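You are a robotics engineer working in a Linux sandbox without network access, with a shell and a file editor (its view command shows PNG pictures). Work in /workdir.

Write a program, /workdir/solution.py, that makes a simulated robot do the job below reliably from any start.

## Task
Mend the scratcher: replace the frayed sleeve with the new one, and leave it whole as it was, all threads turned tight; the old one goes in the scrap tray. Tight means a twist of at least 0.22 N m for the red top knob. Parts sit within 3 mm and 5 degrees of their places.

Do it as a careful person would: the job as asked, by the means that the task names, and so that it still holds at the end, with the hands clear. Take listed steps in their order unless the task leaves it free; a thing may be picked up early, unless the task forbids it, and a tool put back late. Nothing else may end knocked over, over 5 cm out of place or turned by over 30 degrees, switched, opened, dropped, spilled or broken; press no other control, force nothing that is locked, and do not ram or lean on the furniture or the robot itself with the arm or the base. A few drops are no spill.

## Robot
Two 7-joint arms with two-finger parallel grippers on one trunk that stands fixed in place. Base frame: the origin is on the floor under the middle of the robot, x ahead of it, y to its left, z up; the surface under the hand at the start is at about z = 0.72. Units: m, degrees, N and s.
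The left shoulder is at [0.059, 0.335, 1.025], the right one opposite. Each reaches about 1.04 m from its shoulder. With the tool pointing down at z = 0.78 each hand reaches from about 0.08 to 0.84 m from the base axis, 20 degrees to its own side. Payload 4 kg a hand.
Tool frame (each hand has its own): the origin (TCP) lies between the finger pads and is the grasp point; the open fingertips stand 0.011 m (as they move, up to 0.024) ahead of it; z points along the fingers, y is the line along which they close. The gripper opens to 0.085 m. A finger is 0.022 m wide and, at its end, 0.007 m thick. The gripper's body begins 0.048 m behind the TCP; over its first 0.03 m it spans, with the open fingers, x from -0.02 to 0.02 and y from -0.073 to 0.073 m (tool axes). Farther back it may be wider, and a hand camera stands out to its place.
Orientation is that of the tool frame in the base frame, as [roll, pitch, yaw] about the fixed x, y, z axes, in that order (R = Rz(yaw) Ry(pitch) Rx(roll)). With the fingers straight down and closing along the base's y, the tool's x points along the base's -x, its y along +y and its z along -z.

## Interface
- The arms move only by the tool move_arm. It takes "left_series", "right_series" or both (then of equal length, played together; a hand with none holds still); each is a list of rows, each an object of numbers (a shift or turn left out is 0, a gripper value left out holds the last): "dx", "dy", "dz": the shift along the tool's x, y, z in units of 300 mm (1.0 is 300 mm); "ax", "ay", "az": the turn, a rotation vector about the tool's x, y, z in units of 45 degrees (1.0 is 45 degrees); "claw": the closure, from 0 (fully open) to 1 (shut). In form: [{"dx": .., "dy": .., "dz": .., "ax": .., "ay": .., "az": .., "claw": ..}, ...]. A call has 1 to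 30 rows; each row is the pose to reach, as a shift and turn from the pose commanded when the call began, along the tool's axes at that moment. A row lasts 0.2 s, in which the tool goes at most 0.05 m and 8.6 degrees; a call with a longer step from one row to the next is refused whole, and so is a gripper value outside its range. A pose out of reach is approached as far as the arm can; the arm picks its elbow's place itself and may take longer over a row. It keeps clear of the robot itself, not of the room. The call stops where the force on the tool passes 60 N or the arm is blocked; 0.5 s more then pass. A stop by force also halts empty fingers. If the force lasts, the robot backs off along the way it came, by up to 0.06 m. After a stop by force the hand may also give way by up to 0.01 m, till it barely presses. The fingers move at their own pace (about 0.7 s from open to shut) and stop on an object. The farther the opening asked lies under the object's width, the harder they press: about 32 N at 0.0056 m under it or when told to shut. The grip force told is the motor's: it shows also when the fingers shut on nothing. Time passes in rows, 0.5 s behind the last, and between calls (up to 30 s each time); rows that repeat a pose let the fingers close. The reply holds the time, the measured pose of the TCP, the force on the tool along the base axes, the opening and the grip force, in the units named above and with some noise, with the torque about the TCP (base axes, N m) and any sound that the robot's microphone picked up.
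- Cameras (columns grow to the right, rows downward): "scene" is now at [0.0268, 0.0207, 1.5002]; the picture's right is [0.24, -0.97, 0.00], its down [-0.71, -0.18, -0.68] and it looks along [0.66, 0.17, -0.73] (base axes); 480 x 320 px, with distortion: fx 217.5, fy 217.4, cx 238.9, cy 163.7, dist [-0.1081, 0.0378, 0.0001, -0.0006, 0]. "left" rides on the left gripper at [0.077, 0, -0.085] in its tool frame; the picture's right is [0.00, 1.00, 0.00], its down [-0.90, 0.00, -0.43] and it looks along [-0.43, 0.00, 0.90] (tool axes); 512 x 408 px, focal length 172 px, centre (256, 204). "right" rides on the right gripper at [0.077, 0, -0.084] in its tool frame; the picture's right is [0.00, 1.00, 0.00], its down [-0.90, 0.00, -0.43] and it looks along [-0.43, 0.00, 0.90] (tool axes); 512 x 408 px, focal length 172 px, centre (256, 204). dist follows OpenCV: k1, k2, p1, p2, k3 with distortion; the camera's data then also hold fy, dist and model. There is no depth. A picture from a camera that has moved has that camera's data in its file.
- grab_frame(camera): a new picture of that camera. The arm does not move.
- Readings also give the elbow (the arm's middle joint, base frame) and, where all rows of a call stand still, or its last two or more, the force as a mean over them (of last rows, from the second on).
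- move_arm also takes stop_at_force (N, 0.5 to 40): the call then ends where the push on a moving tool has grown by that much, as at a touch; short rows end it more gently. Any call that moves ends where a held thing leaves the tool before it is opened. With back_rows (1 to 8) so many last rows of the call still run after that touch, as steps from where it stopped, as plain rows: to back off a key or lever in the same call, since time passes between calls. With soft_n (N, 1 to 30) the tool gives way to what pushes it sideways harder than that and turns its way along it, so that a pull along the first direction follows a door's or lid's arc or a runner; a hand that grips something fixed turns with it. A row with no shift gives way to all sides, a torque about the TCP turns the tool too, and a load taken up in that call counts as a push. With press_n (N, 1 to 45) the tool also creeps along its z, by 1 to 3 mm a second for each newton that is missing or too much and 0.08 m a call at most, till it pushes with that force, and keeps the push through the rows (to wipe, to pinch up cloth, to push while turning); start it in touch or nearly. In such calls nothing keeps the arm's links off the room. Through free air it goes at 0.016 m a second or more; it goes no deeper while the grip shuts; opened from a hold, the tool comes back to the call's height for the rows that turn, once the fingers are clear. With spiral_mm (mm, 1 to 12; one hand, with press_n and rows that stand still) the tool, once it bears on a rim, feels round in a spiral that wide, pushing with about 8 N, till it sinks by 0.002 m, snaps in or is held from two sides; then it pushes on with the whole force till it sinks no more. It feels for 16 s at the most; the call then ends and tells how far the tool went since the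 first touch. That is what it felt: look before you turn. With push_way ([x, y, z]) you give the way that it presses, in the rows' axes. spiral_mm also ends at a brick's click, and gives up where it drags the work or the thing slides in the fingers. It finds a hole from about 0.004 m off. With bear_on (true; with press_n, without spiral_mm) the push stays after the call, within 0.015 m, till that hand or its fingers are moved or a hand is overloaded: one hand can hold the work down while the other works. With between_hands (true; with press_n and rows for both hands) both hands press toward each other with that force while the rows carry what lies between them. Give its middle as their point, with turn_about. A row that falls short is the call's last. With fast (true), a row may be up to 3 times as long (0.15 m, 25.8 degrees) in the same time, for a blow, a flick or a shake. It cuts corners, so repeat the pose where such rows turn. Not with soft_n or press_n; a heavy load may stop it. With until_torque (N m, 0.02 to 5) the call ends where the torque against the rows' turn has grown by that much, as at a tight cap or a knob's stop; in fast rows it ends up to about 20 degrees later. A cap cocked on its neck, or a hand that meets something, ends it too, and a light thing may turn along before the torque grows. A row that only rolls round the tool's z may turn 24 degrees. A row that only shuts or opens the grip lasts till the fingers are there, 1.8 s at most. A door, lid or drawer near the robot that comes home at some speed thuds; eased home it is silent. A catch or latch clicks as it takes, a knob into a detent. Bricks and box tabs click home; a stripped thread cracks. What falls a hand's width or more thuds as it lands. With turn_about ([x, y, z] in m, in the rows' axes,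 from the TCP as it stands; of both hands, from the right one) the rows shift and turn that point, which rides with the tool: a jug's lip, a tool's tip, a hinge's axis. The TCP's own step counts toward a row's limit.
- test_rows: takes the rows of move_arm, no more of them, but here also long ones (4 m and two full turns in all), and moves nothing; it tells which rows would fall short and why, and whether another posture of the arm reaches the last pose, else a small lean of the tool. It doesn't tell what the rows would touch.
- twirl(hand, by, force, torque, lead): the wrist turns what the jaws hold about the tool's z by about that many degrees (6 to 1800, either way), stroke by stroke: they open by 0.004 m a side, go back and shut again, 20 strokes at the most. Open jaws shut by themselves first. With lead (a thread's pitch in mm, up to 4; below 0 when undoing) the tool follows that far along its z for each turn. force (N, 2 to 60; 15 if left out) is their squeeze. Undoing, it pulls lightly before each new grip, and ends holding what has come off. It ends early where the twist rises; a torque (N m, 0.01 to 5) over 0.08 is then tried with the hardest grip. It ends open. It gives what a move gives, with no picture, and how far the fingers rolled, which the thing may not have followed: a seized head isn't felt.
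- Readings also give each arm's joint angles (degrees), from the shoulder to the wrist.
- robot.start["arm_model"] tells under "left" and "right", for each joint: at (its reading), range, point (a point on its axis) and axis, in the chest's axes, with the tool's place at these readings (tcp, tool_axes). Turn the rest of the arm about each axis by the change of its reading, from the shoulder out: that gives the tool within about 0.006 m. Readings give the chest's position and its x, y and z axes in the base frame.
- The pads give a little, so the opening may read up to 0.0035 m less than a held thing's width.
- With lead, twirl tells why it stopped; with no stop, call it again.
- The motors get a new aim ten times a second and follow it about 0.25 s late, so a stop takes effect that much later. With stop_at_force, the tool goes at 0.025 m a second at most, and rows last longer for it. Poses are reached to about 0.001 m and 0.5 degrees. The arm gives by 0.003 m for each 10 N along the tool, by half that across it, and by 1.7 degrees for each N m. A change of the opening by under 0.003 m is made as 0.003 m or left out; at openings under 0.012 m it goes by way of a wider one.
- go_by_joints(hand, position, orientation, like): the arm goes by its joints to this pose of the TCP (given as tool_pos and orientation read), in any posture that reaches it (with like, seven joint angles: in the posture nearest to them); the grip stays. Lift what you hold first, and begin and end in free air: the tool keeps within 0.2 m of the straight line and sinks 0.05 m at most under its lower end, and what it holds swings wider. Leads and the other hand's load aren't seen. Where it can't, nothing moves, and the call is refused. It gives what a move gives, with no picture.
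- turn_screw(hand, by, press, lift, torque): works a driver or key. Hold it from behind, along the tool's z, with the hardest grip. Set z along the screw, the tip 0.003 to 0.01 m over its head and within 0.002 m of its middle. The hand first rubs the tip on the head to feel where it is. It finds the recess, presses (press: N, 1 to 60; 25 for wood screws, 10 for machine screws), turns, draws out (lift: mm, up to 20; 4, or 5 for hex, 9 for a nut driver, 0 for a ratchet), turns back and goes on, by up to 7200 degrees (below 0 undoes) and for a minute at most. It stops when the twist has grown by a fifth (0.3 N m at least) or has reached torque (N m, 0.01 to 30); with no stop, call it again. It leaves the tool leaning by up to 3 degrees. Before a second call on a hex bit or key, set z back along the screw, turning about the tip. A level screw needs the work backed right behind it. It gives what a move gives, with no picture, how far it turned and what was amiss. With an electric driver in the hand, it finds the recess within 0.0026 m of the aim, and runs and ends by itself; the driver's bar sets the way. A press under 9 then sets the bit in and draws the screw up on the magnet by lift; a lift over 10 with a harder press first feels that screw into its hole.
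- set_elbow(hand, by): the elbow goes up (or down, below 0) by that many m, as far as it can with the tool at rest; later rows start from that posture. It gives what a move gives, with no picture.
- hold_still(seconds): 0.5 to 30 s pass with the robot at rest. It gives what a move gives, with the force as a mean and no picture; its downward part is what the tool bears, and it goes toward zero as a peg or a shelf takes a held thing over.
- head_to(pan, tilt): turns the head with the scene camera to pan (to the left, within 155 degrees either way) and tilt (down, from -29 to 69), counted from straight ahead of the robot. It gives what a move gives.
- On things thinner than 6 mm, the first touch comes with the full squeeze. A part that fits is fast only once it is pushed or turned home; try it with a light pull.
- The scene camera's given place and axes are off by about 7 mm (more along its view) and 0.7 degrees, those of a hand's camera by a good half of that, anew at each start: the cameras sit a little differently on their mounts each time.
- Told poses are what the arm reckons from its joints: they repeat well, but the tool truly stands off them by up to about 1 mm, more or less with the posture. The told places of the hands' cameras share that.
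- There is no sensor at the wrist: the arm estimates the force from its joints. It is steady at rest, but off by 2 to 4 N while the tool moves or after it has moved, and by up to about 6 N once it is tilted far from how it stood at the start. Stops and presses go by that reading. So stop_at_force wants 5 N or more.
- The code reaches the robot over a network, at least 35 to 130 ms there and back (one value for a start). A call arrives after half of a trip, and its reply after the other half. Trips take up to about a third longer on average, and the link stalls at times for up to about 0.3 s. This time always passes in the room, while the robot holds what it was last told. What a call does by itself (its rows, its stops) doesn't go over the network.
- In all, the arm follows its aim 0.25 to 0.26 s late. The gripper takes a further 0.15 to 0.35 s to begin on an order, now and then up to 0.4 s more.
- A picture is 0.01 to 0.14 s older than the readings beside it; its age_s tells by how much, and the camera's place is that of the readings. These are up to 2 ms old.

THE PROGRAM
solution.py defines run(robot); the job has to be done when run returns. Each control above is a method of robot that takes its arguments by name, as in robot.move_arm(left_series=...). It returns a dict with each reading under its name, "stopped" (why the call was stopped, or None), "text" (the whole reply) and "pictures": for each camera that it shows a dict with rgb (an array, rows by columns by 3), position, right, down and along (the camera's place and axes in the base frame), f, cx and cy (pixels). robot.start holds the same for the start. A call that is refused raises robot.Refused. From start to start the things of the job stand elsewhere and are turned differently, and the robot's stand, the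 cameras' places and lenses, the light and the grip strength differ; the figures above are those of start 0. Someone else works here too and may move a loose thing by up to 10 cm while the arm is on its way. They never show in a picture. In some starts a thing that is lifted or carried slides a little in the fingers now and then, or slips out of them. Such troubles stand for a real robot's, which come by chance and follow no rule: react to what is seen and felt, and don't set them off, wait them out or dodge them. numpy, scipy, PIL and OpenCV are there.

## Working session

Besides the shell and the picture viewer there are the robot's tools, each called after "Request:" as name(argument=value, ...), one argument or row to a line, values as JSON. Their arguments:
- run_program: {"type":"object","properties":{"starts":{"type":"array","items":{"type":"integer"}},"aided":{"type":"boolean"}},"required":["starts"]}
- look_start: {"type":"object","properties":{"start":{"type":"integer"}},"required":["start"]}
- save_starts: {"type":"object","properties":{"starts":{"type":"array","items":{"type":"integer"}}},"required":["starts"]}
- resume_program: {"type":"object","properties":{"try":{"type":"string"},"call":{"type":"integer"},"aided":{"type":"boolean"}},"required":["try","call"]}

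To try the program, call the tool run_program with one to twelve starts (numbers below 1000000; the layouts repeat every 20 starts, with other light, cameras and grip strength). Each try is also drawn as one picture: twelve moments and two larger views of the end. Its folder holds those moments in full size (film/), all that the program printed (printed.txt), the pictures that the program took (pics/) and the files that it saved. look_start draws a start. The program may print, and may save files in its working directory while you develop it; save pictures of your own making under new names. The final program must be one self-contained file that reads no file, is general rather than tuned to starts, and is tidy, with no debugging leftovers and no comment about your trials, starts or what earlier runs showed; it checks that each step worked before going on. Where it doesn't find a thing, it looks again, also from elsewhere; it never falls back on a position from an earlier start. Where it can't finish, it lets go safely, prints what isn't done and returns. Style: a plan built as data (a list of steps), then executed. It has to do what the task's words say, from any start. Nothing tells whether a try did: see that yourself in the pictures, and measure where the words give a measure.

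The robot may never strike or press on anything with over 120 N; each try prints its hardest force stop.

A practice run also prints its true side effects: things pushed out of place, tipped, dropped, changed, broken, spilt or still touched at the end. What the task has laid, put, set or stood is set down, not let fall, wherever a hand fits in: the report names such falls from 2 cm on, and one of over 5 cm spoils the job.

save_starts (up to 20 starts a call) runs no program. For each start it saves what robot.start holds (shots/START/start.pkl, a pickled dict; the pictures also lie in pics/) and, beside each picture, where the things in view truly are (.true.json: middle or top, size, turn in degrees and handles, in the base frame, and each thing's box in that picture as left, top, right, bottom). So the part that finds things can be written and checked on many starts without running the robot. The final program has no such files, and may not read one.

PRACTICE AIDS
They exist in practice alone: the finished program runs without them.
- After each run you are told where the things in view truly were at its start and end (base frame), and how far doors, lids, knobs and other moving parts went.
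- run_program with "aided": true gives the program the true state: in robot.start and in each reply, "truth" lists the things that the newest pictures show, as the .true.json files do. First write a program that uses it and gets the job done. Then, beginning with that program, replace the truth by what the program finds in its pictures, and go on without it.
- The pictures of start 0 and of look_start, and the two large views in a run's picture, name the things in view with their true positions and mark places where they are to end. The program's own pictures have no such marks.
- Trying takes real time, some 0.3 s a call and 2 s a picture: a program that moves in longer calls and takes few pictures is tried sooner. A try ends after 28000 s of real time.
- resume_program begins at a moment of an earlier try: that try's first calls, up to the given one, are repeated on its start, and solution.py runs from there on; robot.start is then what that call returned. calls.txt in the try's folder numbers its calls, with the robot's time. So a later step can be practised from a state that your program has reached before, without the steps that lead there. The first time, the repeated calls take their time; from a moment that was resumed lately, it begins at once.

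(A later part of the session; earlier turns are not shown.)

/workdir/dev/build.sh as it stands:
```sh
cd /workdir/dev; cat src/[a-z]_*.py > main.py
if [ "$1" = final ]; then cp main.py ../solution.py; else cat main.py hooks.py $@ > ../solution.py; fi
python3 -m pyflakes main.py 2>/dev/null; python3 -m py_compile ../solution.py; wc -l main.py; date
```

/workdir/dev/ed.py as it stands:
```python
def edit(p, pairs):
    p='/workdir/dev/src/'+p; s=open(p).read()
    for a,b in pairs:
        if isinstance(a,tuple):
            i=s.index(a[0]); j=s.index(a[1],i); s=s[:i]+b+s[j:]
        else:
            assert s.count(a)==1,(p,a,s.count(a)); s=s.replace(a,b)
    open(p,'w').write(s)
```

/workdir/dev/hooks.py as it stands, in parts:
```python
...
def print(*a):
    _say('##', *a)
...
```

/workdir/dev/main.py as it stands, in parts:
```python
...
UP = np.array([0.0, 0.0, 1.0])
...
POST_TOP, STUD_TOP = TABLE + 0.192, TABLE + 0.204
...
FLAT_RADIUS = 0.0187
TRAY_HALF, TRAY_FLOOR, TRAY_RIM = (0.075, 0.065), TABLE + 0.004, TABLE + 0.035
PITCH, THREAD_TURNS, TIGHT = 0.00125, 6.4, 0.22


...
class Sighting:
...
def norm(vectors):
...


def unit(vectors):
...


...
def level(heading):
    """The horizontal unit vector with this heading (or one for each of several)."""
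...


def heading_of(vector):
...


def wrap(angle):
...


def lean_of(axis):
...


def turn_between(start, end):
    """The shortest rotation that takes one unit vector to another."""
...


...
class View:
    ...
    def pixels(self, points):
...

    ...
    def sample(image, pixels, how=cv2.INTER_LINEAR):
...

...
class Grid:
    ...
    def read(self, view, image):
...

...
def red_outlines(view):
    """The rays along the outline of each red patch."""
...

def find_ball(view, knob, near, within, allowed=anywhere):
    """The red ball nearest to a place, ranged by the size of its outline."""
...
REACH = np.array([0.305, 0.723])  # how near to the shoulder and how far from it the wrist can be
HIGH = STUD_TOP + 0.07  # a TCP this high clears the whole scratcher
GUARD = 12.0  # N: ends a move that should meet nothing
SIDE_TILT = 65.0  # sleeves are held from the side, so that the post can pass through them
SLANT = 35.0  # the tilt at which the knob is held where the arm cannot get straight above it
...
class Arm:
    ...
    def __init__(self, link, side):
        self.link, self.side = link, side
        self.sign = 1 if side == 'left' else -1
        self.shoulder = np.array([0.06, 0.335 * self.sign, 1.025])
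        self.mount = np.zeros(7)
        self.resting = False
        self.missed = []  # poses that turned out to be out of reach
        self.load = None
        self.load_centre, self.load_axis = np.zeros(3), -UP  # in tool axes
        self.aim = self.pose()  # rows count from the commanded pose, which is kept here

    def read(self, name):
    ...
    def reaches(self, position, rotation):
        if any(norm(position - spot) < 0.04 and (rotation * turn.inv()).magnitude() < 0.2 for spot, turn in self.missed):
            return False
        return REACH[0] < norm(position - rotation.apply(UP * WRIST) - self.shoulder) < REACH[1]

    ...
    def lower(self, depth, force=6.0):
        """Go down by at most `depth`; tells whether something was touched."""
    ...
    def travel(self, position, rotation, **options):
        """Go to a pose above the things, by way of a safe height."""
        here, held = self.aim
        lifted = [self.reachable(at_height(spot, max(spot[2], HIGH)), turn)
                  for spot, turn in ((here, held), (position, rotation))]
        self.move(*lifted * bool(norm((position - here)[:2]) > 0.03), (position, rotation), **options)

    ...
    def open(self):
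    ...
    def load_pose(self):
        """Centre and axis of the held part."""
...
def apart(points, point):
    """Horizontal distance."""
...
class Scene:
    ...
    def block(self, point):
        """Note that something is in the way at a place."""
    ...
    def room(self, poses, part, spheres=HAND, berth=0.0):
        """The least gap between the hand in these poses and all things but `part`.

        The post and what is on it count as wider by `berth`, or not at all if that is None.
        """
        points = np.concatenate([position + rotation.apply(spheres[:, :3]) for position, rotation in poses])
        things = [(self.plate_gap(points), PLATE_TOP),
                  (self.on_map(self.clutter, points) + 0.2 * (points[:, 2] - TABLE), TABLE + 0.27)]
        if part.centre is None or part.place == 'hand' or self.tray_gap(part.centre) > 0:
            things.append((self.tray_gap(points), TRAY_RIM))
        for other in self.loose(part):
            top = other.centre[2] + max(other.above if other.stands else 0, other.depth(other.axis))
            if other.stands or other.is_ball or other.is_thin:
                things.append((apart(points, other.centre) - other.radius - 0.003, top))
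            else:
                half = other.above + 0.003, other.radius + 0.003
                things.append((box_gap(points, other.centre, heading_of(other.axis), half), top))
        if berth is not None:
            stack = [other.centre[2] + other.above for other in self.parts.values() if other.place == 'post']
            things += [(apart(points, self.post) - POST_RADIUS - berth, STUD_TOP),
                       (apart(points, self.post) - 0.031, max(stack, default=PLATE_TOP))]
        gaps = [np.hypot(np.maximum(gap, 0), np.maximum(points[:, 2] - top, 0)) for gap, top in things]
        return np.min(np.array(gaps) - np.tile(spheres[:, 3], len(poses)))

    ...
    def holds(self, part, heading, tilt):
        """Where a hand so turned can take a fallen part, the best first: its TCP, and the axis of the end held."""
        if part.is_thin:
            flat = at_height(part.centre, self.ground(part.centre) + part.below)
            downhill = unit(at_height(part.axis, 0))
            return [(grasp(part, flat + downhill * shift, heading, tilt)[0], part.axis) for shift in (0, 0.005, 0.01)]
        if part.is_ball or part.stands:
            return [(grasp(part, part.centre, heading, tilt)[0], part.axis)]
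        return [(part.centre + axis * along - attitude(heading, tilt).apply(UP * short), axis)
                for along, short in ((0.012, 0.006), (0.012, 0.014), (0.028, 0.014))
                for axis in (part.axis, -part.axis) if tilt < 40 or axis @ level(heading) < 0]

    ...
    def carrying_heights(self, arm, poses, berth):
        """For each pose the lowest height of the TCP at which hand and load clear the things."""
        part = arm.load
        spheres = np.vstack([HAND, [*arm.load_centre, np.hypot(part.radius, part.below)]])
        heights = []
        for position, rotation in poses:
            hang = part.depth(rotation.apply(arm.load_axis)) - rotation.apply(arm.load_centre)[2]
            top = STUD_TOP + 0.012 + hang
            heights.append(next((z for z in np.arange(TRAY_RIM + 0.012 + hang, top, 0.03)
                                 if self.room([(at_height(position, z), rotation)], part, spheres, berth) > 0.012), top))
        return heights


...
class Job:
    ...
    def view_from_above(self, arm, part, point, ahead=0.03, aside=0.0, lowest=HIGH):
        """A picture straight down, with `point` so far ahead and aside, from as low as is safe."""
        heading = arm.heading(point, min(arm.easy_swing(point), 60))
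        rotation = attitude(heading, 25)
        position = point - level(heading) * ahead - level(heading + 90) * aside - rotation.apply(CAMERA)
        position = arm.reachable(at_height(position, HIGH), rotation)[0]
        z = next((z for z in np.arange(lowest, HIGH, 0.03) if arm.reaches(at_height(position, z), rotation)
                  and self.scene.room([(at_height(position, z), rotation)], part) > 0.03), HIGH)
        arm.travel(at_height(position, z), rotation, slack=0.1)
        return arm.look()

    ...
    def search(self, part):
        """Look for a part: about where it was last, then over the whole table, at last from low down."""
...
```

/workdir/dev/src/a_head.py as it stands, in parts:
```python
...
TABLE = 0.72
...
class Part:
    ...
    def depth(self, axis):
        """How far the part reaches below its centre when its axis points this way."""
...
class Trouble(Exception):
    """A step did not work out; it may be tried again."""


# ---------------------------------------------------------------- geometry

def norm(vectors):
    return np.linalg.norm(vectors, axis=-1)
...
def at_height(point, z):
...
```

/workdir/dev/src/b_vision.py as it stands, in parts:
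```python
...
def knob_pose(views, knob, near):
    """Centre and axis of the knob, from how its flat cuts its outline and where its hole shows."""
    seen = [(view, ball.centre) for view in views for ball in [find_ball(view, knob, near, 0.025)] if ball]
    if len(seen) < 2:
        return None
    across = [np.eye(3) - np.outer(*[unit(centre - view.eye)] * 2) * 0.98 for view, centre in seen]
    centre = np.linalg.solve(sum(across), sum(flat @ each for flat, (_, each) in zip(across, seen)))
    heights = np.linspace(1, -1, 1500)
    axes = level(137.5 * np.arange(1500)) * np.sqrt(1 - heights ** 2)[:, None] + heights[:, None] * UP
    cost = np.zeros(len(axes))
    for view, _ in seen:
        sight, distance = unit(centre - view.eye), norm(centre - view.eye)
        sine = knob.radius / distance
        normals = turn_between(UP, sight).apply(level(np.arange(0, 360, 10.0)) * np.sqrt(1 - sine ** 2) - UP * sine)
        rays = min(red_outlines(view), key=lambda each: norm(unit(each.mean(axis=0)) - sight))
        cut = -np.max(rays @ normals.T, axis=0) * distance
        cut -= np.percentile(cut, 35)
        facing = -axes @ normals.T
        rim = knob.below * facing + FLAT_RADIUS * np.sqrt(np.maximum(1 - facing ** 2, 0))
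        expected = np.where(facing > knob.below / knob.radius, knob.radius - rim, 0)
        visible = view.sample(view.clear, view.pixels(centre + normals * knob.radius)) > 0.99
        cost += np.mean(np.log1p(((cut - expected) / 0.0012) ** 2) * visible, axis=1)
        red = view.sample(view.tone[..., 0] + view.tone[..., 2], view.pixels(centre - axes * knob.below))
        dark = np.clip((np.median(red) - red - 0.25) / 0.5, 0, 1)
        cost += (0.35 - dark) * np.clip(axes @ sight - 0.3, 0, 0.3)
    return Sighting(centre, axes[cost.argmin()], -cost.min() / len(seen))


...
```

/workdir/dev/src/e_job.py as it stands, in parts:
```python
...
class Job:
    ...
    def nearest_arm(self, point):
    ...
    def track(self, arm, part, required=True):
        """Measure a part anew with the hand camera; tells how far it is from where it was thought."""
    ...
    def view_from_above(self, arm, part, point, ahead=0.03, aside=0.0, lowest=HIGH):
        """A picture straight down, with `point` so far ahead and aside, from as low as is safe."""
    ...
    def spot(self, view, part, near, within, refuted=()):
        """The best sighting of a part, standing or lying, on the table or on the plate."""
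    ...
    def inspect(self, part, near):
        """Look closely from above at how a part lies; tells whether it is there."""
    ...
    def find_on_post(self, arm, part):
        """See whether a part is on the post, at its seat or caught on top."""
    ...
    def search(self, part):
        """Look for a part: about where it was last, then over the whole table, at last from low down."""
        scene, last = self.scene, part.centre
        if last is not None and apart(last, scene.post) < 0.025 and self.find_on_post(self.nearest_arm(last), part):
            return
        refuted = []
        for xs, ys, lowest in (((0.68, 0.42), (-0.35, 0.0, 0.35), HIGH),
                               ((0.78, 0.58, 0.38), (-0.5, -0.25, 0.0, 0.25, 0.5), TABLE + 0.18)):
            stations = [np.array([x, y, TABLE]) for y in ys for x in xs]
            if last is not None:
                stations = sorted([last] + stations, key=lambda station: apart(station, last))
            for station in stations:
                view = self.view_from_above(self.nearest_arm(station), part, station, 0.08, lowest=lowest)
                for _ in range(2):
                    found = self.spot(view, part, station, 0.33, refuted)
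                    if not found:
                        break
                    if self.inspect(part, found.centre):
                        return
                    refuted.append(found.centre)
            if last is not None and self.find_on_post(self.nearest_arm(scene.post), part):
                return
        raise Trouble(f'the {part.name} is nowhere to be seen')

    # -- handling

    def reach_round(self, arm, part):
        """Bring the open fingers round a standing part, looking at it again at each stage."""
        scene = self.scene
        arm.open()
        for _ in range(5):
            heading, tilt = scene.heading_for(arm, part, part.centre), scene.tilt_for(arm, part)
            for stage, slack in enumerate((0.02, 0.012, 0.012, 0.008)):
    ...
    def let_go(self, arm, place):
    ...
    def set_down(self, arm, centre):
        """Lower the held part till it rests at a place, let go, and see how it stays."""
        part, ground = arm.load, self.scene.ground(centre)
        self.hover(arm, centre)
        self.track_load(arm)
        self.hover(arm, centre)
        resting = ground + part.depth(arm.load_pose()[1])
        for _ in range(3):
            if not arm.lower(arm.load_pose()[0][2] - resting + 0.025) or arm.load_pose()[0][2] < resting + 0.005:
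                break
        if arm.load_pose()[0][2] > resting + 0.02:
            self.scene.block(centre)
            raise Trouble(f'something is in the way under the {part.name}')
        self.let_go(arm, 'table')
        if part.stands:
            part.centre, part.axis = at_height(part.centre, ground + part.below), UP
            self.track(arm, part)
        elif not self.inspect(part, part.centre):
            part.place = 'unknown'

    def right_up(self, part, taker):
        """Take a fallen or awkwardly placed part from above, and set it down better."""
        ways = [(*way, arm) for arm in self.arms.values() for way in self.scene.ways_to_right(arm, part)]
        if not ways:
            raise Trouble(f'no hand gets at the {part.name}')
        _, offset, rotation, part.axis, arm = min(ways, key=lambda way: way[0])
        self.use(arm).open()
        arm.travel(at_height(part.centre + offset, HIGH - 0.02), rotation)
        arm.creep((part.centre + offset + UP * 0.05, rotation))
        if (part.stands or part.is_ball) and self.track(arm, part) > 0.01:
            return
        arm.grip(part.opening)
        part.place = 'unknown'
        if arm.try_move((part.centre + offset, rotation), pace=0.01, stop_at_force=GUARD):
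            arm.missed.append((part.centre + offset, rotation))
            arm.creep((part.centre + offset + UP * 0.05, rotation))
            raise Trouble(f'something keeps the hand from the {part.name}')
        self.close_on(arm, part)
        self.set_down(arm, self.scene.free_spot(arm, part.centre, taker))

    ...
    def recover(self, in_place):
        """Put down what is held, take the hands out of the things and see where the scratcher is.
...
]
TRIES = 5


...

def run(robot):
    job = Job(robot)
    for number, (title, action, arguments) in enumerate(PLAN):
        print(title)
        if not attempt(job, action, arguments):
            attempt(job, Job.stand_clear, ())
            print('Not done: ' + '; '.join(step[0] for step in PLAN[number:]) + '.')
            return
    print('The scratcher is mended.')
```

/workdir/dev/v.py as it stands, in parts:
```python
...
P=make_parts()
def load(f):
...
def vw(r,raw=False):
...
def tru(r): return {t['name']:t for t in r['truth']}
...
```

View /workdir/pics/a.png

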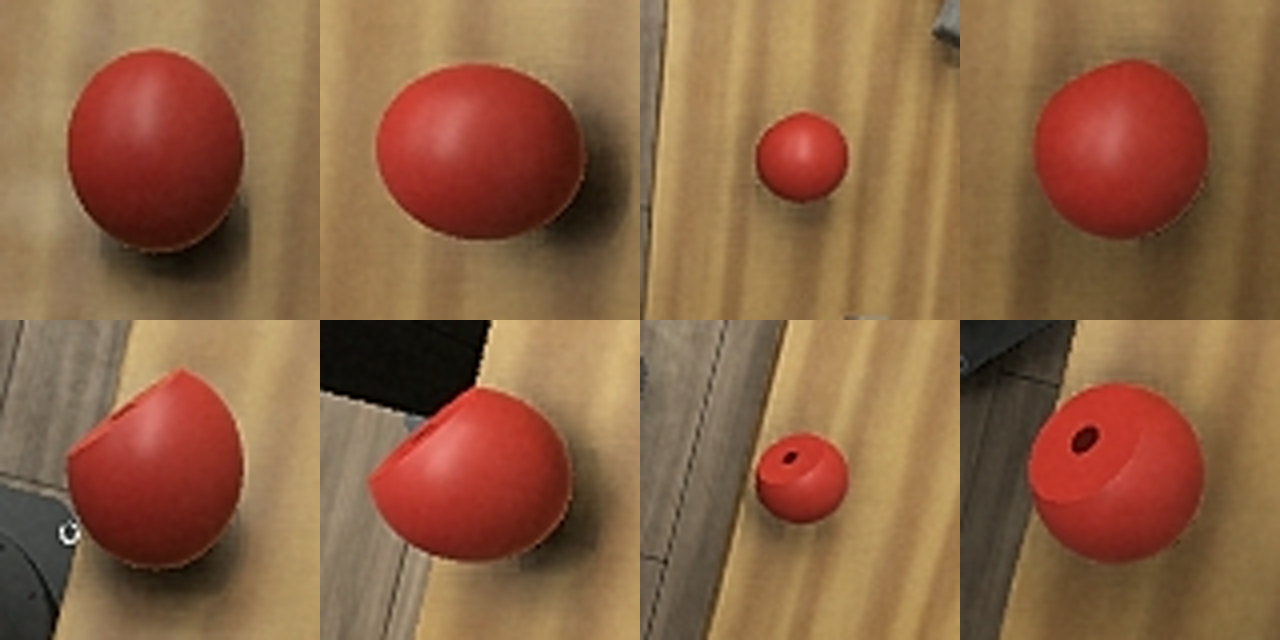

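```bash
cd /workdir && cat > dev/ev_knob.py <<'EOF'
exec(open('/workdir/dev/v.py').read())
import sys,re
if len(sys.argv)>1: exec(open(sys.argv[1]).read())
knob=P['knob']; knob.place='table'
for f in sorted(glob.glob('/workdir/runs/02[0-9]*/log.txt')):
    for l in open(f):
        if 'see knob_pose' not in l or re.search(r'/[012] h',l) or 'NONE' in l: continue
        k=int(l[1:].split()[0]); d=os.path.dirname(f)
        ps=[p for p in sorted(glob.glob(d+'/p0*.pkl')) if int(p[-8:-4])<=k][-4:]
        rs=[pickle.load(open(p,'rb')) for p in ps]; T=[tru(r).get('red top knob') for r in rs]; T=[t for t in T if t]
        if not T: continue
        t=T[-1]; c=np.array(t['centre'])
        s=knob_pose([vw(r) for r in rs],knob,c)
        hd=heading_of(c-s.centre)
        print(d[-11:],k,f"true {t['tilt']} ~{hd:.0f} | est {lean_of(s.axis):.0f} {heading_of(s.axis):.0f} score {s.score:.2f} z {s.centre[2]:.4f}", '   BAD' if abs(lean_of(s.axis)-t['tilt'])>10 or (abs(wrap(hd-heading_of(s.axis)))>40 and t['tilt']<140) else '')
EOF
cat > /tmp/k1.py <<'EOF'
def knob_pose(views, knob, near):
    seen = [(view, ball.centre) for view in views for ball in [find_ball(view, knob, near, 0.025)] if ball]
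    if len(seen) < 2:
        return None
    across = [np.eye(3) - np.outer(*[unit(centre - view.eye)] * 2) * 0.98 for view, centre in seen]
    centre = np.linalg.solve(sum(across), sum(flat @ each for flat, (_, each) in zip(across, seen)))
    heights = np.linspace(0.62, -1, 1500)
    axes = level(137.5 * np.arange(1500)) * np.sqrt(1 - heights ** 2)[:, None] + heights[:, None] * UP
    cost = np.zeros(len(axes))
    around = level(np.arange(0, 360, 10.0))
    for view, _ in seen:
        sight, distance = unit(centre - view.eye), norm(centre - view.eye)
        sine = knob.radius / distance
        normals = turn_between(UP, sight).apply(around * np.sqrt(1 - sine ** 2) - UP * sine)
        rays = min(red_outlines(view), key=lambda each: norm(unit(each.mean(axis=0)) - sight))
        cut = -np.max(rays @ normals.T, axis=0) * distance
        facing = -axes @ normals.T
        rim = knob.below * facing + FLAT_RADIUS * np.sqrt(np.maximum(1 - facing ** 2, 0))
        expected = np.where(facing > knob.below / knob.radius, knob.radius - rim, 0)
        visible = view.sample(view.clear, view.pixels(centre + normals * knob.radius)) > 0.99
        misses, sway = (cut - expected)[:, visible], (around + UP)[visible]
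        misses -= misses @ sway @ np.linalg.pinv(sway)
        cost += np.sum(np.log1p((misses * view.focal[0] / distance / 0.7) ** 2), axis=1) / len(around)
        red = view.sample(view.tone[..., 0] + view.tone[..., 2], view.pixels(centre - axes * knob.below))
        dark = np.clip((np.median(red) - red - 0.25) / 0.5, 0, 1)
        cost += (0.35 - dark) * np.clip(axes @ sight - 0.3, 0, 0.3)
    return Sighting(centre, axes[cost.argmin()], -cost.min() / len(seen))
EOF
python3 dev/ev_knob.py /tmp/k1.py
```

```text
024_start13 10 true 150 ~123 | est 146 120 score 0.06 z 0.7413 
024_start13 33 true 58 ~-160 | est 57 -148 score -0.05 z 0.7420 
026_start47 99 true 150 ~-16 | est 148 -30 score -0.26 z 0.7418 
026_start47 119 true 123 ~-68 | est 126 -80 score -0.04 z 0.7422 
026_start47 139 true 58 ~-174 | est 52 -170 score -0.08 z 0.7426 
027_start33 418 true 150 ~-24 | est 148 22 score -0.07 z 0.7408 
027_start33 438 true 123 ~-67 | est 128 -72 score -0.06 z 0.7414 
027_start33 458 true 58 ~-56 | est 56 -50 score -0.05 z 0.7422 
027_start33 521 true 101 ~-54 | est 101 -57 score -0.11 z 0.7416 
027_start49 93 true 150 ~169 | est 150 -160 score -0.03 z 0.7427 
027_start49 114 true 123 ~118 | est 128 118 score -0.04 z 0.7417 
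027_start49 134 true 180 ~122 | est 173 -50 score 0.13 z 0.7418 
027_start49 154 true 123 ~-63 | est 127 -60 score -0.05 z 0.7417 
027_start49 174 true 58 ~-157 | est 53 -130 score -0.06 z 0.7420 
027_start51 325 true 150 ~-39 | est 152 -35 score 0.09 z 0.7422 
027_start51 345 true 123 ~-39 | est 125 -35 score -0.10 z 0.7426 
027_start51 357 true 123 ~-40 | est 125 -35 score -0.12 z 0.7424 
027_start51 369 true 123 ~-39 | est 125 -35 score -0.09 z 0.7421 
027_start51 389 true 58 ~-67 | est 54 -58 score -0.04 z 0.7426 
```

```bash
cd /workdir && cat > /tmp/e5.py <<'EOF'
exec(open('dev/ed.py').read())
edit('b_vision.py',[
(("    heights = np.linspace(1, -1, 1500)","        red = view.sample(view.tone[..., 0]"),
'''    heights = np.linspace(0.62, -1, 1500)  # from a smaller lean it would fall back on its flat
    axes = level(137.5 * np.arange(1500)) * np.sqrt(1 - heights ** 2)[:, None] + heights[:, None] * UP
    cost, around = np.zeros(len(axes)), level(np.arange(0, 360, 10.0))
    for view, _ in seen:
        sight, distance = unit(centre - view.eye), norm(centre - view.eye)
        sine = knob.radius / distance
        normals = turn_between(UP, sight).apply(around * np.sqrt(1 - sine ** 2) - UP * sine)
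        rays = min(red_outlines(view), key=lambda each: norm(unit(each.mean(axis=0)) - sight))
        cut = -np.max(rays @ normals.T, axis=0) * distance
        outward = -axes @ normals.T
        rim = knob.below * outward + FLAT_RADIUS * np.sqrt(np.maximum(1 - outward ** 2, 0))
        expected = np.where(outward > knob.below / knob.radius, knob.radius - rim, 0)
        visible = view.sample(view.clear, view.pixels(centre + normals * knob.radius)) > 0.99
        misses, sway = (cut - expected)[:, visible], (around + UP)[visible]
        misses -= misses @ sway @ np.linalg.pinv(sway)  # less what a slightly wrong centre explains
        cost += np.sum(np.log1p((misses * view.focal[0] / distance / 0.7) ** 2), axis=1) / len(around)
'''),
('"""Centre and axis of the knob, from how','"""Centre and axis of a toppled knob, from how'),
])
edit('a_head.py',[
('''    """A step did not work out; it may be tried again."""
''','''    """A step did not work out; it may be tried again."""


class Lost(Trouble):
    """A part is gone from the table; there is no use in trying again."""
'''),
])
edit('e_job.py',[
(("        refuted = []\n        for xs, ys, lowest","    # -- handling"),
'''        rounds = [((0.68, 0.42), (-0.35, 0.0, 0.35), HIGH),
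                  ((0.78, 0.58, 0.38), (-0.5, -0.25, 0.0, 0.25, 0.5), TABLE + 0.18),
                  ((0.85, 0.7, 0.5, 0.33), (-0.55, -0.37, -0.12, 0.12, 0.37, 0.55), TABLE + 0.14)]
        for xs, ys, lowest in rounds:
            stations, refuted = [np.array([x, y, TABLE]) for y in ys for x in xs], []
            if last is not None:
                stations = sorted([last] + stations, key=lambda station: apart(station, last))
            for station in stations:
                view = self.view_from_above(self.nearest_arm(station), part, station, 0.08, lowest=lowest)
                for _ in range(2):
                    found = self.spot(view, part, station, 0.33, refuted)
                    if not found:
                        break
                    if self.inspect(part, found.centre):
                        return
                    refuted.append(found.centre)
            if last is not None and self.find_on_post(self.nearest_arm(scene.post), part):
                return
        raise Lost(f'the {part.name} is nowhere to be seen')

'''),
(("        resting = ground + part.depth(arm.load_pose()[1])\n        for _","    def right_up"),
'''        resting, excess = ground + part.depth(arm.load_pose()[1]), []
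        for _ in range(3):
            touched = arm.lower(arm.load_pose()[0][2] - resting + 0.025)
            excess.append(arm.load_pose()[0][2] - resting)
            if not touched or excess[-1] < 0.005:
                break
        if excess[-1] > 0.02:
            self.scene.block(centre)
            raise Trouble(f'something is in the way under the {part.name}')
        self.let_go(arm, 'table')
        if part.stands and abs(excess[0]) < 0.005:
            part.centre, part.axis = at_height(part.centre, ground + part.below), UP
            self.track(arm, part)
        elif not self.inspect(part, part.centre):
            part.place = 'unknown'

'''),
(("TRIES = 5\n","def run(robot)"),
'''TRIES = 10


def attempt(job, action, arguments):
    """Do one step, trying again after trouble; tells whether it got done."""
    for _ in range(TRIES):
        try:
            action(job, *arguments)
            return True
        except Lost as loss:
            print(f'  {loss}')
            return False
        except Trouble as trouble:
            print(f'  {trouble}')
        for count in range(5):
            try:
                job.recover(in_place=count > 2)
                break
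            except Trouble as trouble:
                print(f'  {trouble}')
    return False


'''),
])
EOF
python3 /tmp/e5.py; sh dev/build.sh exp_drop.py; grep -h -A3 "mv lower" runs/027_*/log.txt | grep "mv lower" | grep -o "load err.*" | head -5; sh dev/lg.sh 027_start20 160 176 200 | grep -v NONE;  sh dev/lg.sh 027_start49 246 256 200 | grep -v NONE
```

```text
1765 main.py
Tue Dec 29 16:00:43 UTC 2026
load err (0.8 0.1 -0.4) tilt 0 est 0.3
load err (0.4 -0.8 -0.4) tilt 0 est 0.1
load err (0.7 -0.3 0.4) tilt 0 est 0.3
load err (0.5 0.2 -0.2) tilt 179 est 0.1
load err (0.9 0.4 -0.2) tilt 180 est 0.0
[160 358s]  mv right_up l 5 [0.5519, 0.3325, 0.7611] F [1.7, -0.2, 0.6] Tz 0.06 w 0.0722 0.0 ez1.2  
[161 359s]  mv grip l 1 [0.5519, 0.3326, 0.7612] F [1.8, -0.6, 0.7] Tz 0.04 w 0.0559 35.6 ez1.2  
[161 359s]  spot frayed sleeve left [0.5  0.43 0.76] 0.0s
[162 363s]  mv _move2 l 14 [0.4921, 0.4409, 0.829] F [0.0, 2.8, -2.0] Tz -0.19 w 0.0559 35.3 ez0.97   load err (-0.0 0.5 0.1) tilt 179 est 0.6
[163 363s]  see load frayed sleeve True change (0.7 0.0 0.2) err (0.7 0.5 0.3) lean 0.6 true 179
[164 364s]  mv _move2 l 1 [0.4924, 0.4406, 0.8244] F [1.7, 2.7, -2.5] Tz -0.29 w 0.0559 35.3 ez0.97   load err (0.6 0.2 0.5) tilt 179 est 0.2
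[165 367s]  mv lower l 15 [0.4922, 0.4406, 0.7777] F [1.5, 2.1, -1.0] Tz -0.25 w 0.0559 35.3 ez0.93 STOP 12 (left hand): FORCE (0.5 0.2 -0.2) tilt 179 est 0.1
[166 368s]  mv grip l 1 [0.4921, 0.4406, 0.7777] F [1.2, 2.1, -1.0] Tz -0.25 w 0.0851 0.1 ez0.93  
[167 369s]  mv _move2 l 4 [0.4512, 0.4951, 0.792] F [0.8, 2.0, -1.4] Tz -0.31 w 0.0851 0.0 ez0.94  
[168 369s]  see find_standing frayed sleeve (0.3 0.8 -1.2) 0.69 lean 0/179 h 0
[169 372s]  mv _move2 l 9 [0.4234, 0.532, 0.9737] F [1.3, 3.6, 0.0] Tz -0.23 w 0.0851 0.0 ez1.05  
[170 372s]  see find_standing frayed sleeve (0.4 -0.2 -1.2) 0.67 lean 0/179 h 0
[171 377s]  mv _move2 l 13 [0.446, 0.502, 0.8581] F [0.7, 2.4, -2.2] Tz -0.21 w 0.0851 0.0 ez0.98  
[172 377s]  see find_standing frayed sleeve (0.4 0.5 -1.2) 0.59 lean 0/179 h 0
[173 380s]  mv _move2 l 8 [0.4554, 0.4905, 0.8125] F [0.5, 0.7, 0.3] Tz -0.06 w 0.0851 0.6 ez0.95 STOP 7 (left hand): FORCE 
[173 380s] ##   the left arm did not get there: STOP 7 (left hand): FORCE 's line, as far along as the tool got
[174 387s]  mv _move2 l 17 [0.4548, 0.4901, 0.9739] F [0.8, 2.9, -1.7] Tz -0.29 w 0.0851 0.1 ez1.06  
[175 387s]  see plate head (-10.2 0.4) 
[246 558s]  mv _move2 r 15 [0.581, 0.0389, 0.9751] F [-3.1, 2.9, 2.8] Tz -0.28 w 0.0853 0.0 ez1.34  
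[247 558s]  see plate hand (-2.0 0.1) 
[248 560s]  mv _move2 r 3 [0.5959, 0.137, 0.9495] F [-1.1, 1.7, 1.4] Tz -0.05 w 0.0853 0.0 ez1.31  
[249 560s]  see stud (-0.1 -0.7) 0.83
[250 564s]  mv _move2 r 15 [0.5636, -0.3146, 0.9738] F [0.3, 1.5, 2.6] Tz 0.0 w 0.0853 0.1 ez1.36  
[251 564s]  see find_standing new sleeve (-0.4 1.7 -0.2) 0.81 lean 0/0 h 0
[252 569s]  mv _move2 r 13 [0.5822, -0.2817, 0.8581] F [-0.6, 1.5, 2.0] Tz -0.1 w 0.0853 0.0 ez1.28  
[253 569s]  see find_standing new sleeve (0.1 0.8 -0.2) 0.74 lean 0/0 h 0
[254 573s]  mv _move2 r 8 [0.5909, -0.2695, 0.8124] F [0.4, 1.5, 3.9] Tz 0.24 w 0.0853 0.2 ez1.25 STOP 7 (right hand): FORCE 
[254 573s] ##   the right arm did not get there: STOP 7 (right hand): FORCE 's line, as far along as the tool got
[255 580s]  mv _move2 r 17 [0.5899, -0.2696, 0.9739] F [0.6, 2.6, -0.2] Tz 0.03 w 0.0853 0.1 ez1.36  
[256 580s]  see plate head (-13.6 -10.3) 
```

```bash
cd /workdir && cat > /tmp/e6.py <<'EOF'
exec(open('dev/ed.py').read())
edit('c_arm.py',[
("HIGH = STUD_TOP + 0.07  # a TCP this high clears the whole scratcher\n","HIGH = STUD_TOP + 0.07  # a TCP this high clears the whole scratcher\nTRANSIT = CLUTTER_TOP + 0.03  # and this high, everything on the table\n"),
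("at_height(spot, max(spot[2], HIGH)), turn)","at_height(spot, max(spot[2], TRANSIT)), turn)"),
("""        if any(norm(position - spot) < 0.04 and (rotation * turn.inv()).magnitude() < 0.2 for spot, turn in self.missed):
            return False
""","""        for spot, turn in self.missed:
            if norm(position - spot) < 0.04 and (rotation * turn.inv()).magnitude() < 0.2:
                return False
"""),
("self.missed = []  # poses that turned out to be out of reach","self.missed = []  # poses that turned out to be blocked or out of reach"),
])
edit('a_head.py',[
("PITCH, THREAD_TURNS, TIGHT = 0.00125, 6.4, 0.22\n","CLUTTER_TOP = TABLE + 0.27\nPITCH, THREAD_TURNS = 0.00125, 6.4\nTIGHT = 0.22  # N m\n"),
])
edit('d_scene.py',[("TABLE + 0.27)]","CLUTTER_TOP)]")])
edit('e_job.py',[
("""np.arange(lowest, HIGH, 0.03) if arm.reaches(at_height(position, z), rotation)
                  and self.scene.room([(at_height(position, z), rotation)], part) > 0.03), HIGH)""",
"""np.arange(lowest, TRANSIT, 0.03) if arm.reaches(at_height(position, z), rotation)
                  and self.scene.room([(at_height(position, z), rotation)], part) > 0.03), TRANSIT)"""),
])
s=open('dev/build.sh').read()
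s=s.replace("cat src/[a-z]_*.py > main.py","""python3 -c "
import glob
open('main.py','w').write('\\\\n\\\\n\\\\n'.join(open(f).read().strip() for f in sorted(glob.glob('src/[a-z]_*.py')))+'\\\\n')" """)
open('dev/build.sh','w').write(s)
EOF
python3 /tmp/e6.py; sh dev/build.sh; awk 'length>120{print FILENAME": "FNR": "length}' dev/main.py; python3 - <<'EOF'
import re,ast
s=open('/workdir/dev/main.py').read()
t=ast.parse(s)
names=set()
for n in ast.walk(t):
    if isinstance(n,(ast.FunctionDef,ast.ClassDef)): names.add(n.name)
for n in t.body:
    if isinstance(n,ast.Assign):
        for x in ast.walk(n.targets[0]):
            if isinstance(x,ast.Name): names.add(x.id)
print([n for n in names if len(re.findall(r'\b'+n+r'\b',s))<2])
EOF
python3 -m pycodestyle --max-line-length=120 dev/main.py 2>&1 | head; python3 -m pyflakes --version
```

```text
1769 main.py
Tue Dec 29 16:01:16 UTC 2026
dev/main.py: 1097: 121
[]
python3.13: No module named pycodestyle
python3.13: No module named pyflakes
```

```bash
cd /workdir && sed -n 1095,1098p dev/main.py && cat > /tmp/e7.py <<'EOF'
exec(open('dev/ed.py').read())
import re
s=open('dev/src/d_scene.py').read()
s=s.replace('''"""Where a hand so turned can take a fallen part, the best first: its TCP, and the axis of the end held."""''','''"""Where a hand so turned can take a part, best first: the TCP, and the axis of the end held."""''')
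s=s.replace('''            heights.append(next((z for z in np.arange(TRAY_RIM + 0.012 + hang, top, 0.03)
                                 if self.room([(at_height(position, z), rotation)], part, spheres, berth) > 0.012), top))
''','''            clear = (z for z in np.arange(TRAY_RIM + 0.012 + hang, top, 0.03)
                     if self.room([(at_height(position, z), rotation)], part, spheres, berth) > 0.012)
            heights.append(next(clear, top))
''')
open('dev/src/d_scene.py','w').write(s)
EOF
python3 /tmp/e7.py; sh dev/build.sh; awk 'length>120{print FILENAME": "FNR": "length}' dev/main.py
```

```text
            top = STUD_TOP + 0.012 + hang
            heights.append(next((z for z in np.arange(TRAY_RIM + 0.012 + hang, top, 0.03)
                                 if self.room([(at_height(position, z), rotation)], part, spheres, berth) > 0.012), top))
        return heights
1770 main.py
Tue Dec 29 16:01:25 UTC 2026
```

Request:
run_program(
  starts=[100,101,102,103,104,105,106,107,108,109,110,111],
)

```text
start 100: the program ran to its end; ended at 628 s after 303 calls; force stops 0; side effects: none; picture: runs/028_start100/film.png
truly, at the start (base frame, m): scratcher base middle [0.654, 0.107, 0.822], turned -96.0 degrees; new sleeve middle [0.711, -0.093, 0.759], turned 14.0 degrees; wooden collar middle [0.654, 0.107, 0.827], turned -96.0 degrees; blue sleeve middle [0.654, 0.107, 0.873], turned -96.0 degrees; red top knob middle [0.654, 0.107, 0.932], turned -96.0 degrees; frayed sleeve middle [0.654, 0.107, 0.781], turned -96.0 degrees; claw scrap top [0.64, 0.46, 0.724], turned -90.0 degrees
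truly, at the end (base frame, m): scratcher base middle [0.655, 0.107, 0.822], turned -96.0 degrees; new sleeve middle [0.655, 0.106, 0.781], turned 28.0 degrees; wooden collar middle [0.656, 0.106, 0.827], turned -97.0 degrees; blue sleeve middle [0.655, 0.107, 0.873], turned -97.0 degrees; red top knob middle [0.655, 0.107, 0.932], turned -13.0 degrees; frayed sleeve middle [0.632, 0.456, 0.763], turned -66.0 degrees; claw scrap top [0.64, 0.46, 0.724], turned -90.0 degrees; scrap tray middle [0.64, 0.46, 0.737], turned -90.0 degrees
[303] The scratcher is mended.

start 101: the program ran to its end; ended at 817 s after 437 calls; force stops 0; side effects: none; picture: runs/028_start101/film.png
truly, at the start (base frame, m): scratcher base middle [0.586, -0.154, 0.822], turned -93.0 degrees; new sleeve middle [0.77, -0.335, 0.759], turned -7.0 degrees; wooden collar middle [0.586, -0.154, 0.827], turned -93.0 degrees; blue sleeve middle [0.586, -0.154, 0.873], turned -93.0 degrees; red top knob middle [0.586, -0.154, 0.932], turned -93.0 degrees; frayed sleeve middle [0.586, -0.154, 0.781], turned -93.0 degrees; claw scrap top [0.59, 0.31, 0.724], turned -90.0 degrees
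truly, at the end (base frame, m): scratcher base middle [0.587, -0.154, 0.822], turned -93.0 degrees; new sleeve middle [0.441, -0.071, 0.759], turned 54.0 degrees; wooden collar middle [0.64, -0.451, 0.727], turned -128.0 degrees; blue sleeve middle [0.501, 0.05, 0.759], turned -74.0 degrees; red top knob middle [0.54, -0.351, 0.74], turned -105.0 degrees; frayed sleeve middle [0.599, 0.311, 0.763], turned -65.0 degrees; claw scrap top [0.59, 0.31, 0.724], turned -90.0 degrees; scrap tray middle [0.59, 0.31, 0.737], turned -90.0 degrees
[161]   the scratcher has been moved
[191]   the scratcher has been moved
[221]   the scratcher has been moved
[251]   the scratcher has been moved
[281]   the scratcher has been moved
[311]   the scratcher has been moved
[339]   the scratcher has been moved
[367]   the scratcher has been moved
[397]   the scratcher has been moved
[425]   the scratcher has been moved
[437] Not done: put on the new sleeve; put the collar back; put the blue sleeve back; screw the knob on tight; take the hands away.

start 102: the program ran to its end; ended at 792 s after 352 calls; force stops 0; side effects: none; picture: runs/028_start102/film.png
truly, at the start (base frame, m): scratcher base middle [0.594, -0.037, 0.822], turned -147.0 degrees; new sleeve middle [0.764, -0.548, 0.759], turned -162.0 degrees; wooden collar middle [0.594, -0.037, 0.827], turned -147.0 degrees; blue sleeve middle [0.594, -0.037, 0.873], turned -147.0 degrees; red top knob middle [0.594, -0.037, 0.932], turned -147.0 degrees; frayed sleeve middle [0.594, -0.037, 0.781], turned -147.0 degrees; claw scrap top [0.69, 0.31, 0.724], turned -90.0 degrees
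truly, at the end (base frame, m): scratcher base middle [0.594, -0.037, 0.822], turned -147.0 degrees; new sleeve middle [0.595, -0.037, 0.781], turned -101.0 degrees; wooden collar middle [0.594, -0.038, 0.827], turned -149.0 degrees; blue sleeve middle [0.594, -0.037, 0.873], turned -151.0 degrees; red top knob middle [0.594, -0.037, 0.932], turned -104.0 degrees; frayed sleeve middle [0.686, 0.309, 0.763], turned -116.0 degrees; claw scrap top [0.69, 0.31, 0.724], turned -90.0 degrees; scrap tray middle [0.69, 0.31, 0.737], turned -90.0 degrees
[162]   the new sleeve slipped out of the right hand
[237]   the right arm did not get there: stopped in row 8 (right hand): the force on the tool changed by as much as was asked; the commanded pose now lies on the row's line, as far along as the tool got
[352] The scratcher is mended.

start 103: the program ran to its end; ended at 760 s after 374 calls; force stops 0; side effects: none; picture: runs/028_start103/film.png
truly, at the start (base frame, m): scratcher base middle [0.552, -0.104, 0.822], turned -76.0 degrees; new sleeve middle [0.8, -0.128, 0.759], turned 134.0 degrees; wooden collar middle [0.552, -0.104, 0.827], turned -76.0 degrees; blue sleeve middle [0.552, -0.104, 0.873], turned -76.0 degrees; red top knob middle [0.552, -0.104, 0.932], turned -76.0 degrees; frayed sleeve middle [0.552, -0.104, 0.781], turned -76.0 degrees; claw scrap top [0.64, 0.36, 0.724], turned -90.0 degrees
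truly, at the end (base frame, m): scratcher base middle [0.551, -0.103, 0.822], turned -77.0 degrees; new sleeve middle [0.55, -0.104, 0.781], turned 157.0 degrees; wooden collar middle [0.55, -0.103, 0.827], turned -78.0 degrees; blue sleeve middle [0.551, -0.104, 0.873], turned -86.0 degrees; red top knob middle [0.551, -0.103, 0.932], turned -87.0 degrees; frayed sleeve middle [0.623, 0.358, 0.763], turned -88.0 degrees; scrap tray middle [0.64, 0.36, 0.737], turned -90.0 degrees
[106]   something is in the way under the blue sleeve
[112]   something is in the way under the blue sleeve
[118]   something is in the way under the blue sleeve
[119]   the blue sleeve slipped out of the right hand
[161]   the frayed sleeve slipped out of the left hand
[281]   the red knob slipped out of the right hand
[374] The scratcher is mended.

start 104: the program ran to its end; ended at 647 s after 313 calls; force stops 0; side effects: none; picture: runs/028_start104/film.png
truly, at the start (base frame, m): scratcher base middle [0.535, -0.084, 0.822], turned -69.0 degrees; new sleeve middle [0.682, -0.448, 0.759], turned -54.0 degrees; wooden collar middle [0.535, -0.084, 0.827], turned -69.0 degrees; blue sleeve middle [0.535, -0.084, 0.873], turned -69.0 degrees; red top knob middle [0.535, -0.084, 0.932], turned -69.0 degrees; frayed sleeve middle [0.535, -0.084, 0.781], turned -69.0 degrees; claw scrap top [0.64, 0.36, 0.724], turned -90.0 degrees
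truly, at the end (base frame, m): scratcher base middle [0.535, -0.085, 0.822], turned -69.0 degrees; new sleeve middle [0.534, -0.085, 0.781], turned -9.0 degrees; wooden collar middle [0.535, -0.085, 0.827], turned -70.0 degrees; blue sleeve middle [0.535, -0.085, 0.873], turned -69.0 degrees; red top knob middle [0.535, -0.085, 0.932], turned -33.0 degrees; frayed sleeve middle [0.631, 0.357, 0.763], turned -30.0 degrees; scrap tray middle [0.64, 0.36, 0.737], turned -90.0 degrees
[313] The scratcher is mended.

start 105: the program ran to its end; ended at 633 s after 300 calls; force stops 0; side effects: none; picture: runs/028_start105/film.png
truly, at the start (base frame, m): scratcher base middle [0.647, -0.076, 0.822], turned -145.0 degrees; new sleeve middle [0.52, -0.327, 0.759], turned 1.0 degrees; wooden collar middle [0.647, -0.076, 0.827], turned -145.0 degrees; blue sleeve middle [0.647, -0.076, 0.873], turned -145.0 degrees; red top knob middle [0.647, -0.076, 0.932], turned -145.0 degrees; frayed sleeve middle [0.647, -0.076, 0.781], turned -145.0 degrees; claw scrap top [0.69, 0.41, 0.724], turned -90.0 degrees
truly, at the end (base frame, m): scratcher base middle [0.647, -0.077, 0.822], turned -145.0 degrees; new sleeve middle [0.647, -0.077, 0.781], turned 3.0 degrees; wooden collar middle [0.648, -0.076, 0.827], turned -160.0 degrees; blue sleeve middle [0.647, -0.077, 0.873], turned -146.0 degrees; red top knob middle [0.647, -0.077, 0.932], turned -117.0 degrees; frayed sleeve middle [0.677, 0.401, 0.763], turned -109.0 degrees; scrap tray middle [0.69, 0.41, 0.737], turned -90.0 degrees
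[300] The scratcher is mended.

start 106: the program ran to its end; ended at 649 s after 322 calls; force stops 0; side effects: none; picture: runs/028_start106/film.png
truly, at the start (base frame, m): scratcher base middle [0.555, -0.112, 0.822], turned -101.0 degrees; new sleeve middle [0.757, 0.016, 0.759], turned 32.0 degrees; wooden collar middle [0.555, -0.112, 0.827], turned -101.0 degrees; blue sleeve middle [0.555, -0.112, 0.873], turned -101.0 degrees; red top knob middle [0.555, -0.112, 0.932], turned -101.0 degrees; frayed sleeve middle [0.555, -0.112, 0.781], turned -101.0 degrees; claw scrap top [0.69, 0.41, 0.724], turned -90.0 degrees
truly, at the end (base frame, m): scratcher base middle [0.554, -0.112, 0.822], turned -101.0 degrees; new sleeve middle [0.553, -0.112, 0.781], turned 16.0 degrees; wooden collar middle [0.554, -0.111, 0.827], turned -100.0 degrees; blue sleeve middle [0.554, -0.112, 0.873], turned -102.0 degrees; red top knob middle [0.554, -0.112, 0.932], turned -62.0 degrees; frayed sleeve middle [0.687, 0.397, 0.763], turned -53.0 degrees; claw scrap top [0.69, 0.41, 0.724], turned -90.0 degrees; scrap tray middle [0.69, 0.41, 0.737], turned -90.0 degrees
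[322] The scratcher is mended.

start 107: the program ran to its end; ended at 921 s after 434 calls; force stops 0; side effects: none; picture: runs/028_start107/film.png
truly, at the start (base frame, m): scratcher base middle [0.482, 0.044, 0.822], turned -50.0 degrees; new sleeve middle [0.718, -0.237, 0.759], turned 133.0 degrees; wooden collar middle [0.482, 0.044, 0.827], turned -50.0 degrees; blue sleeve middle [0.482, 0.044, 0.873], turned -50.0 degrees; red top knob middle [0.482, 0.044, 0.932], turned -50.0 degrees; frayed sleeve middle [0.482, 0.044, 0.781], turned -50.0 degrees; claw scrap top [0.59, 0.41, 0.724], turned -90.0 degrees; scrap tray middle [0.59, 0.41, 0.737], turned -90.0 degrees
truly, at the end (base frame, m): scratcher base middle [0.496, 0.014, 0.822], turned -29.0 degrees; new sleeve middle [0.496, 0.013, 0.781], turned 170.0 degrees; wooden collar middle [0.497, 0.013, 0.827], turned -29.0 degrees; blue sleeve middle [0.497, 0.013, 0.873], turned -45.0 degrees; red top knob middle [0.496, 0.014, 0.932], turned 79.0 degrees; frayed sleeve middle [0.582, 0.401, 0.763], turned 13.0 degrees; scrap tray middle [0.59, 0.41, 0.737], turned -90.0 degrees
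[90]   the hand cannot turn the knob
[143]   the fingers missed the red knob
[148]   the red knob is not where it was
[434] The scratcher is mended.

start 108: the program ran to its end; ended at 675 s after 344 calls; force stops 0; side effects: none; picture: runs/028_start108/film.png
truly, at the start (base frame, m): scratcher base middle [0.487, -0.046, 0.822], turned -134.0 degrees; new sleeve middle [0.44, -0.286, 0.759], turned -7.0 degrees; wooden collar middle [0.487, -0.046, 0.827], turned -134.0 degrees; blue sleeve middle [0.487, -0.046, 0.873], turned -134.0 degrees; red top knob middle [0.487, -0.046, 0.932], turned -134.0 degrees; frayed sleeve middle [0.487, -0.046, 0.781], turned -134.0 degrees; claw scrap top [0.54, 0.36, 0.724], turned -90.0 degrees
truly, at the end (base frame, m): scratcher base middle [0.487, -0.045, 0.822], turned -135.0 degrees; new sleeve middle [0.487, -0.045, 0.781], turned -12.0 degrees; wooden collar middle [0.488, -0.045, 0.827], turned -138.0 degrees; blue sleeve middle [0.487, -0.044, 0.873], turned 176.0 degrees; red top knob middle [0.487, -0.045, 0.932], turned -13.0 degrees; frayed sleeve middle [0.528, 0.357, 0.763], turned -104.0 degrees; scrap tray middle [0.54, 0.36, 0.737], turned -90.0 degrees; leaflet middle [0.747, 0.346, 0.853], turned -84.0 degrees
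[344] The scratcher is mended.

start 109: the program ran to its end; ended at 620 s after 307 calls; force stops 0; side effects: none; picture: runs/028_start109/film.png
truly, at the start (base frame, m): scratcher base middle [0.596, 0.137, 0.822], turned -55.0 degrees; new sleeve middle [0.628, -0.206, 0.759], turned 15.0 degrees; wooden collar middle [0.596, 0.137, 0.827], turned -55.0 degrees; blue sleeve middle [0.596, 0.137, 0.873], turned -55.0 degrees; red top knob middle [0.596, 0.137, 0.932], turned -55.0 degrees; frayed sleeve middle [0.596, 0.137, 0.781], turned -55.0 degrees; claw scrap top [0.64, 0.41, 0.724], turned -90.0 degrees
truly, at the end (base frame, m): scratcher base middle [0.593, 0.137, 0.822], turned -57.0 degrees; new sleeve middle [0.594, 0.136, 0.781], turned 34.0 degrees; wooden collar middle [0.593, 0.136, 0.827], turned -58.0 degrees; blue sleeve middle [0.593, 0.137, 0.873], turned -57.0 degrees; red top knob middle [0.593, 0.137, 0.932], turned 41.0 degrees; frayed sleeve middle [0.628, 0.404, 0.763], turned -26.0 degrees; claw scrap top [0.64, 0.41, 0.724], turned -90.0 degrees; scrap tray middle [0.64, 0.41, 0.737], turned -90.0 degrees
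[307] The scratcher is mended.

start 110: the program ran to its end; ended at 792 s after 365 calls; force stops 0; side effects: none; picture: runs/028_start110/film.png
truly, at the start (base frame, m): scratcher base middle [0.618, 0.13, 0.822], turned -110.0 degrees; new sleeve middle [0.695, -0.127, 0.759], turned 23.0 degrees; wooden collar middle [0.618, 0.13, 0.827], turned -110.0 degrees; blue sleeve middle [0.618, 0.13, 0.873], turned -110.0 degrees; red top knob middle [0.618, 0.13, 0.932], turned -110.0 degrees; frayed sleeve middle [0.618, 0.13, 0.781], turned -110.0 degrees; claw scrap top [0.69, 0.41, 0.724], turned -90.0 degrees
truly, at the end (base frame, m): scratcher base middle [0.618, 0.13, 0.822], turned -110.0 degrees; new sleeve middle [0.618, 0.129, 0.781], turned 41.0 degrees; wooden collar middle [0.618, 0.13, 0.827], turned -111.0 degrees; blue sleeve middle [0.618, 0.13, 0.873], turned -110.0 degrees; red top knob middle [0.618, 0.13, 0.932], turned 14.0 degrees; frayed sleeve middle [0.681, 0.402, 0.763], turned -82.0 degrees; scrap tray middle [0.69, 0.41, 0.737], turned -90.0 degrees
[365] The scratcher is mended.

start 111: the program ran to its end; ended at 754 s after 367 calls; force stops 0; side effects: none; picture: runs/028_start111/film.png
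truly, at the start (base frame, m): scratcher base middle [0.568, -0.001, 0.822], turned -112.0 degrees; new sleeve middle [0.515, -0.267, 0.759], turned -67.0 degrees; wooden collar middle [0.568, -0.001, 0.827], turned -112.0 degrees; blue sleeve middle [0.568, -0.001, 0.873], turned -112.0 degrees; red top knob middle [0.568, -0.001, 0.932], turned -112.0 degrees; frayed sleeve middle [0.568, -0.001, 0.781], turned -112.0 degrees; claw scrap top [0.59, 0.36, 0.724], turned -90.0 degrees
truly, at the end (base frame, m): scratcher base middle [0.571, 0.0, 0.822], turned -110.0 degrees; new sleeve middle [0.572, -0.001, 0.781], turned -61.0 degrees; wooden collar middle [0.571, 0.001, 0.827], turned -117.0 degrees; blue sleeve middle [0.571, 0.0, 0.873], turned -87.0 degrees; red top knob middle [0.571, 0.0, 0.932], turned -76.0 degrees; frayed sleeve middle [0.59, 0.364, 0.763], turned -178.0 degrees; claw scrap top [0.59, 0.36, 0.724], turned -90.0 degrees; scrap tray middle [0.59, 0.36, 0.737], turned -90.0 degrees
[139]   the frayed sleeve slipped out of the left hand
[367] The scratcher is mended.
```

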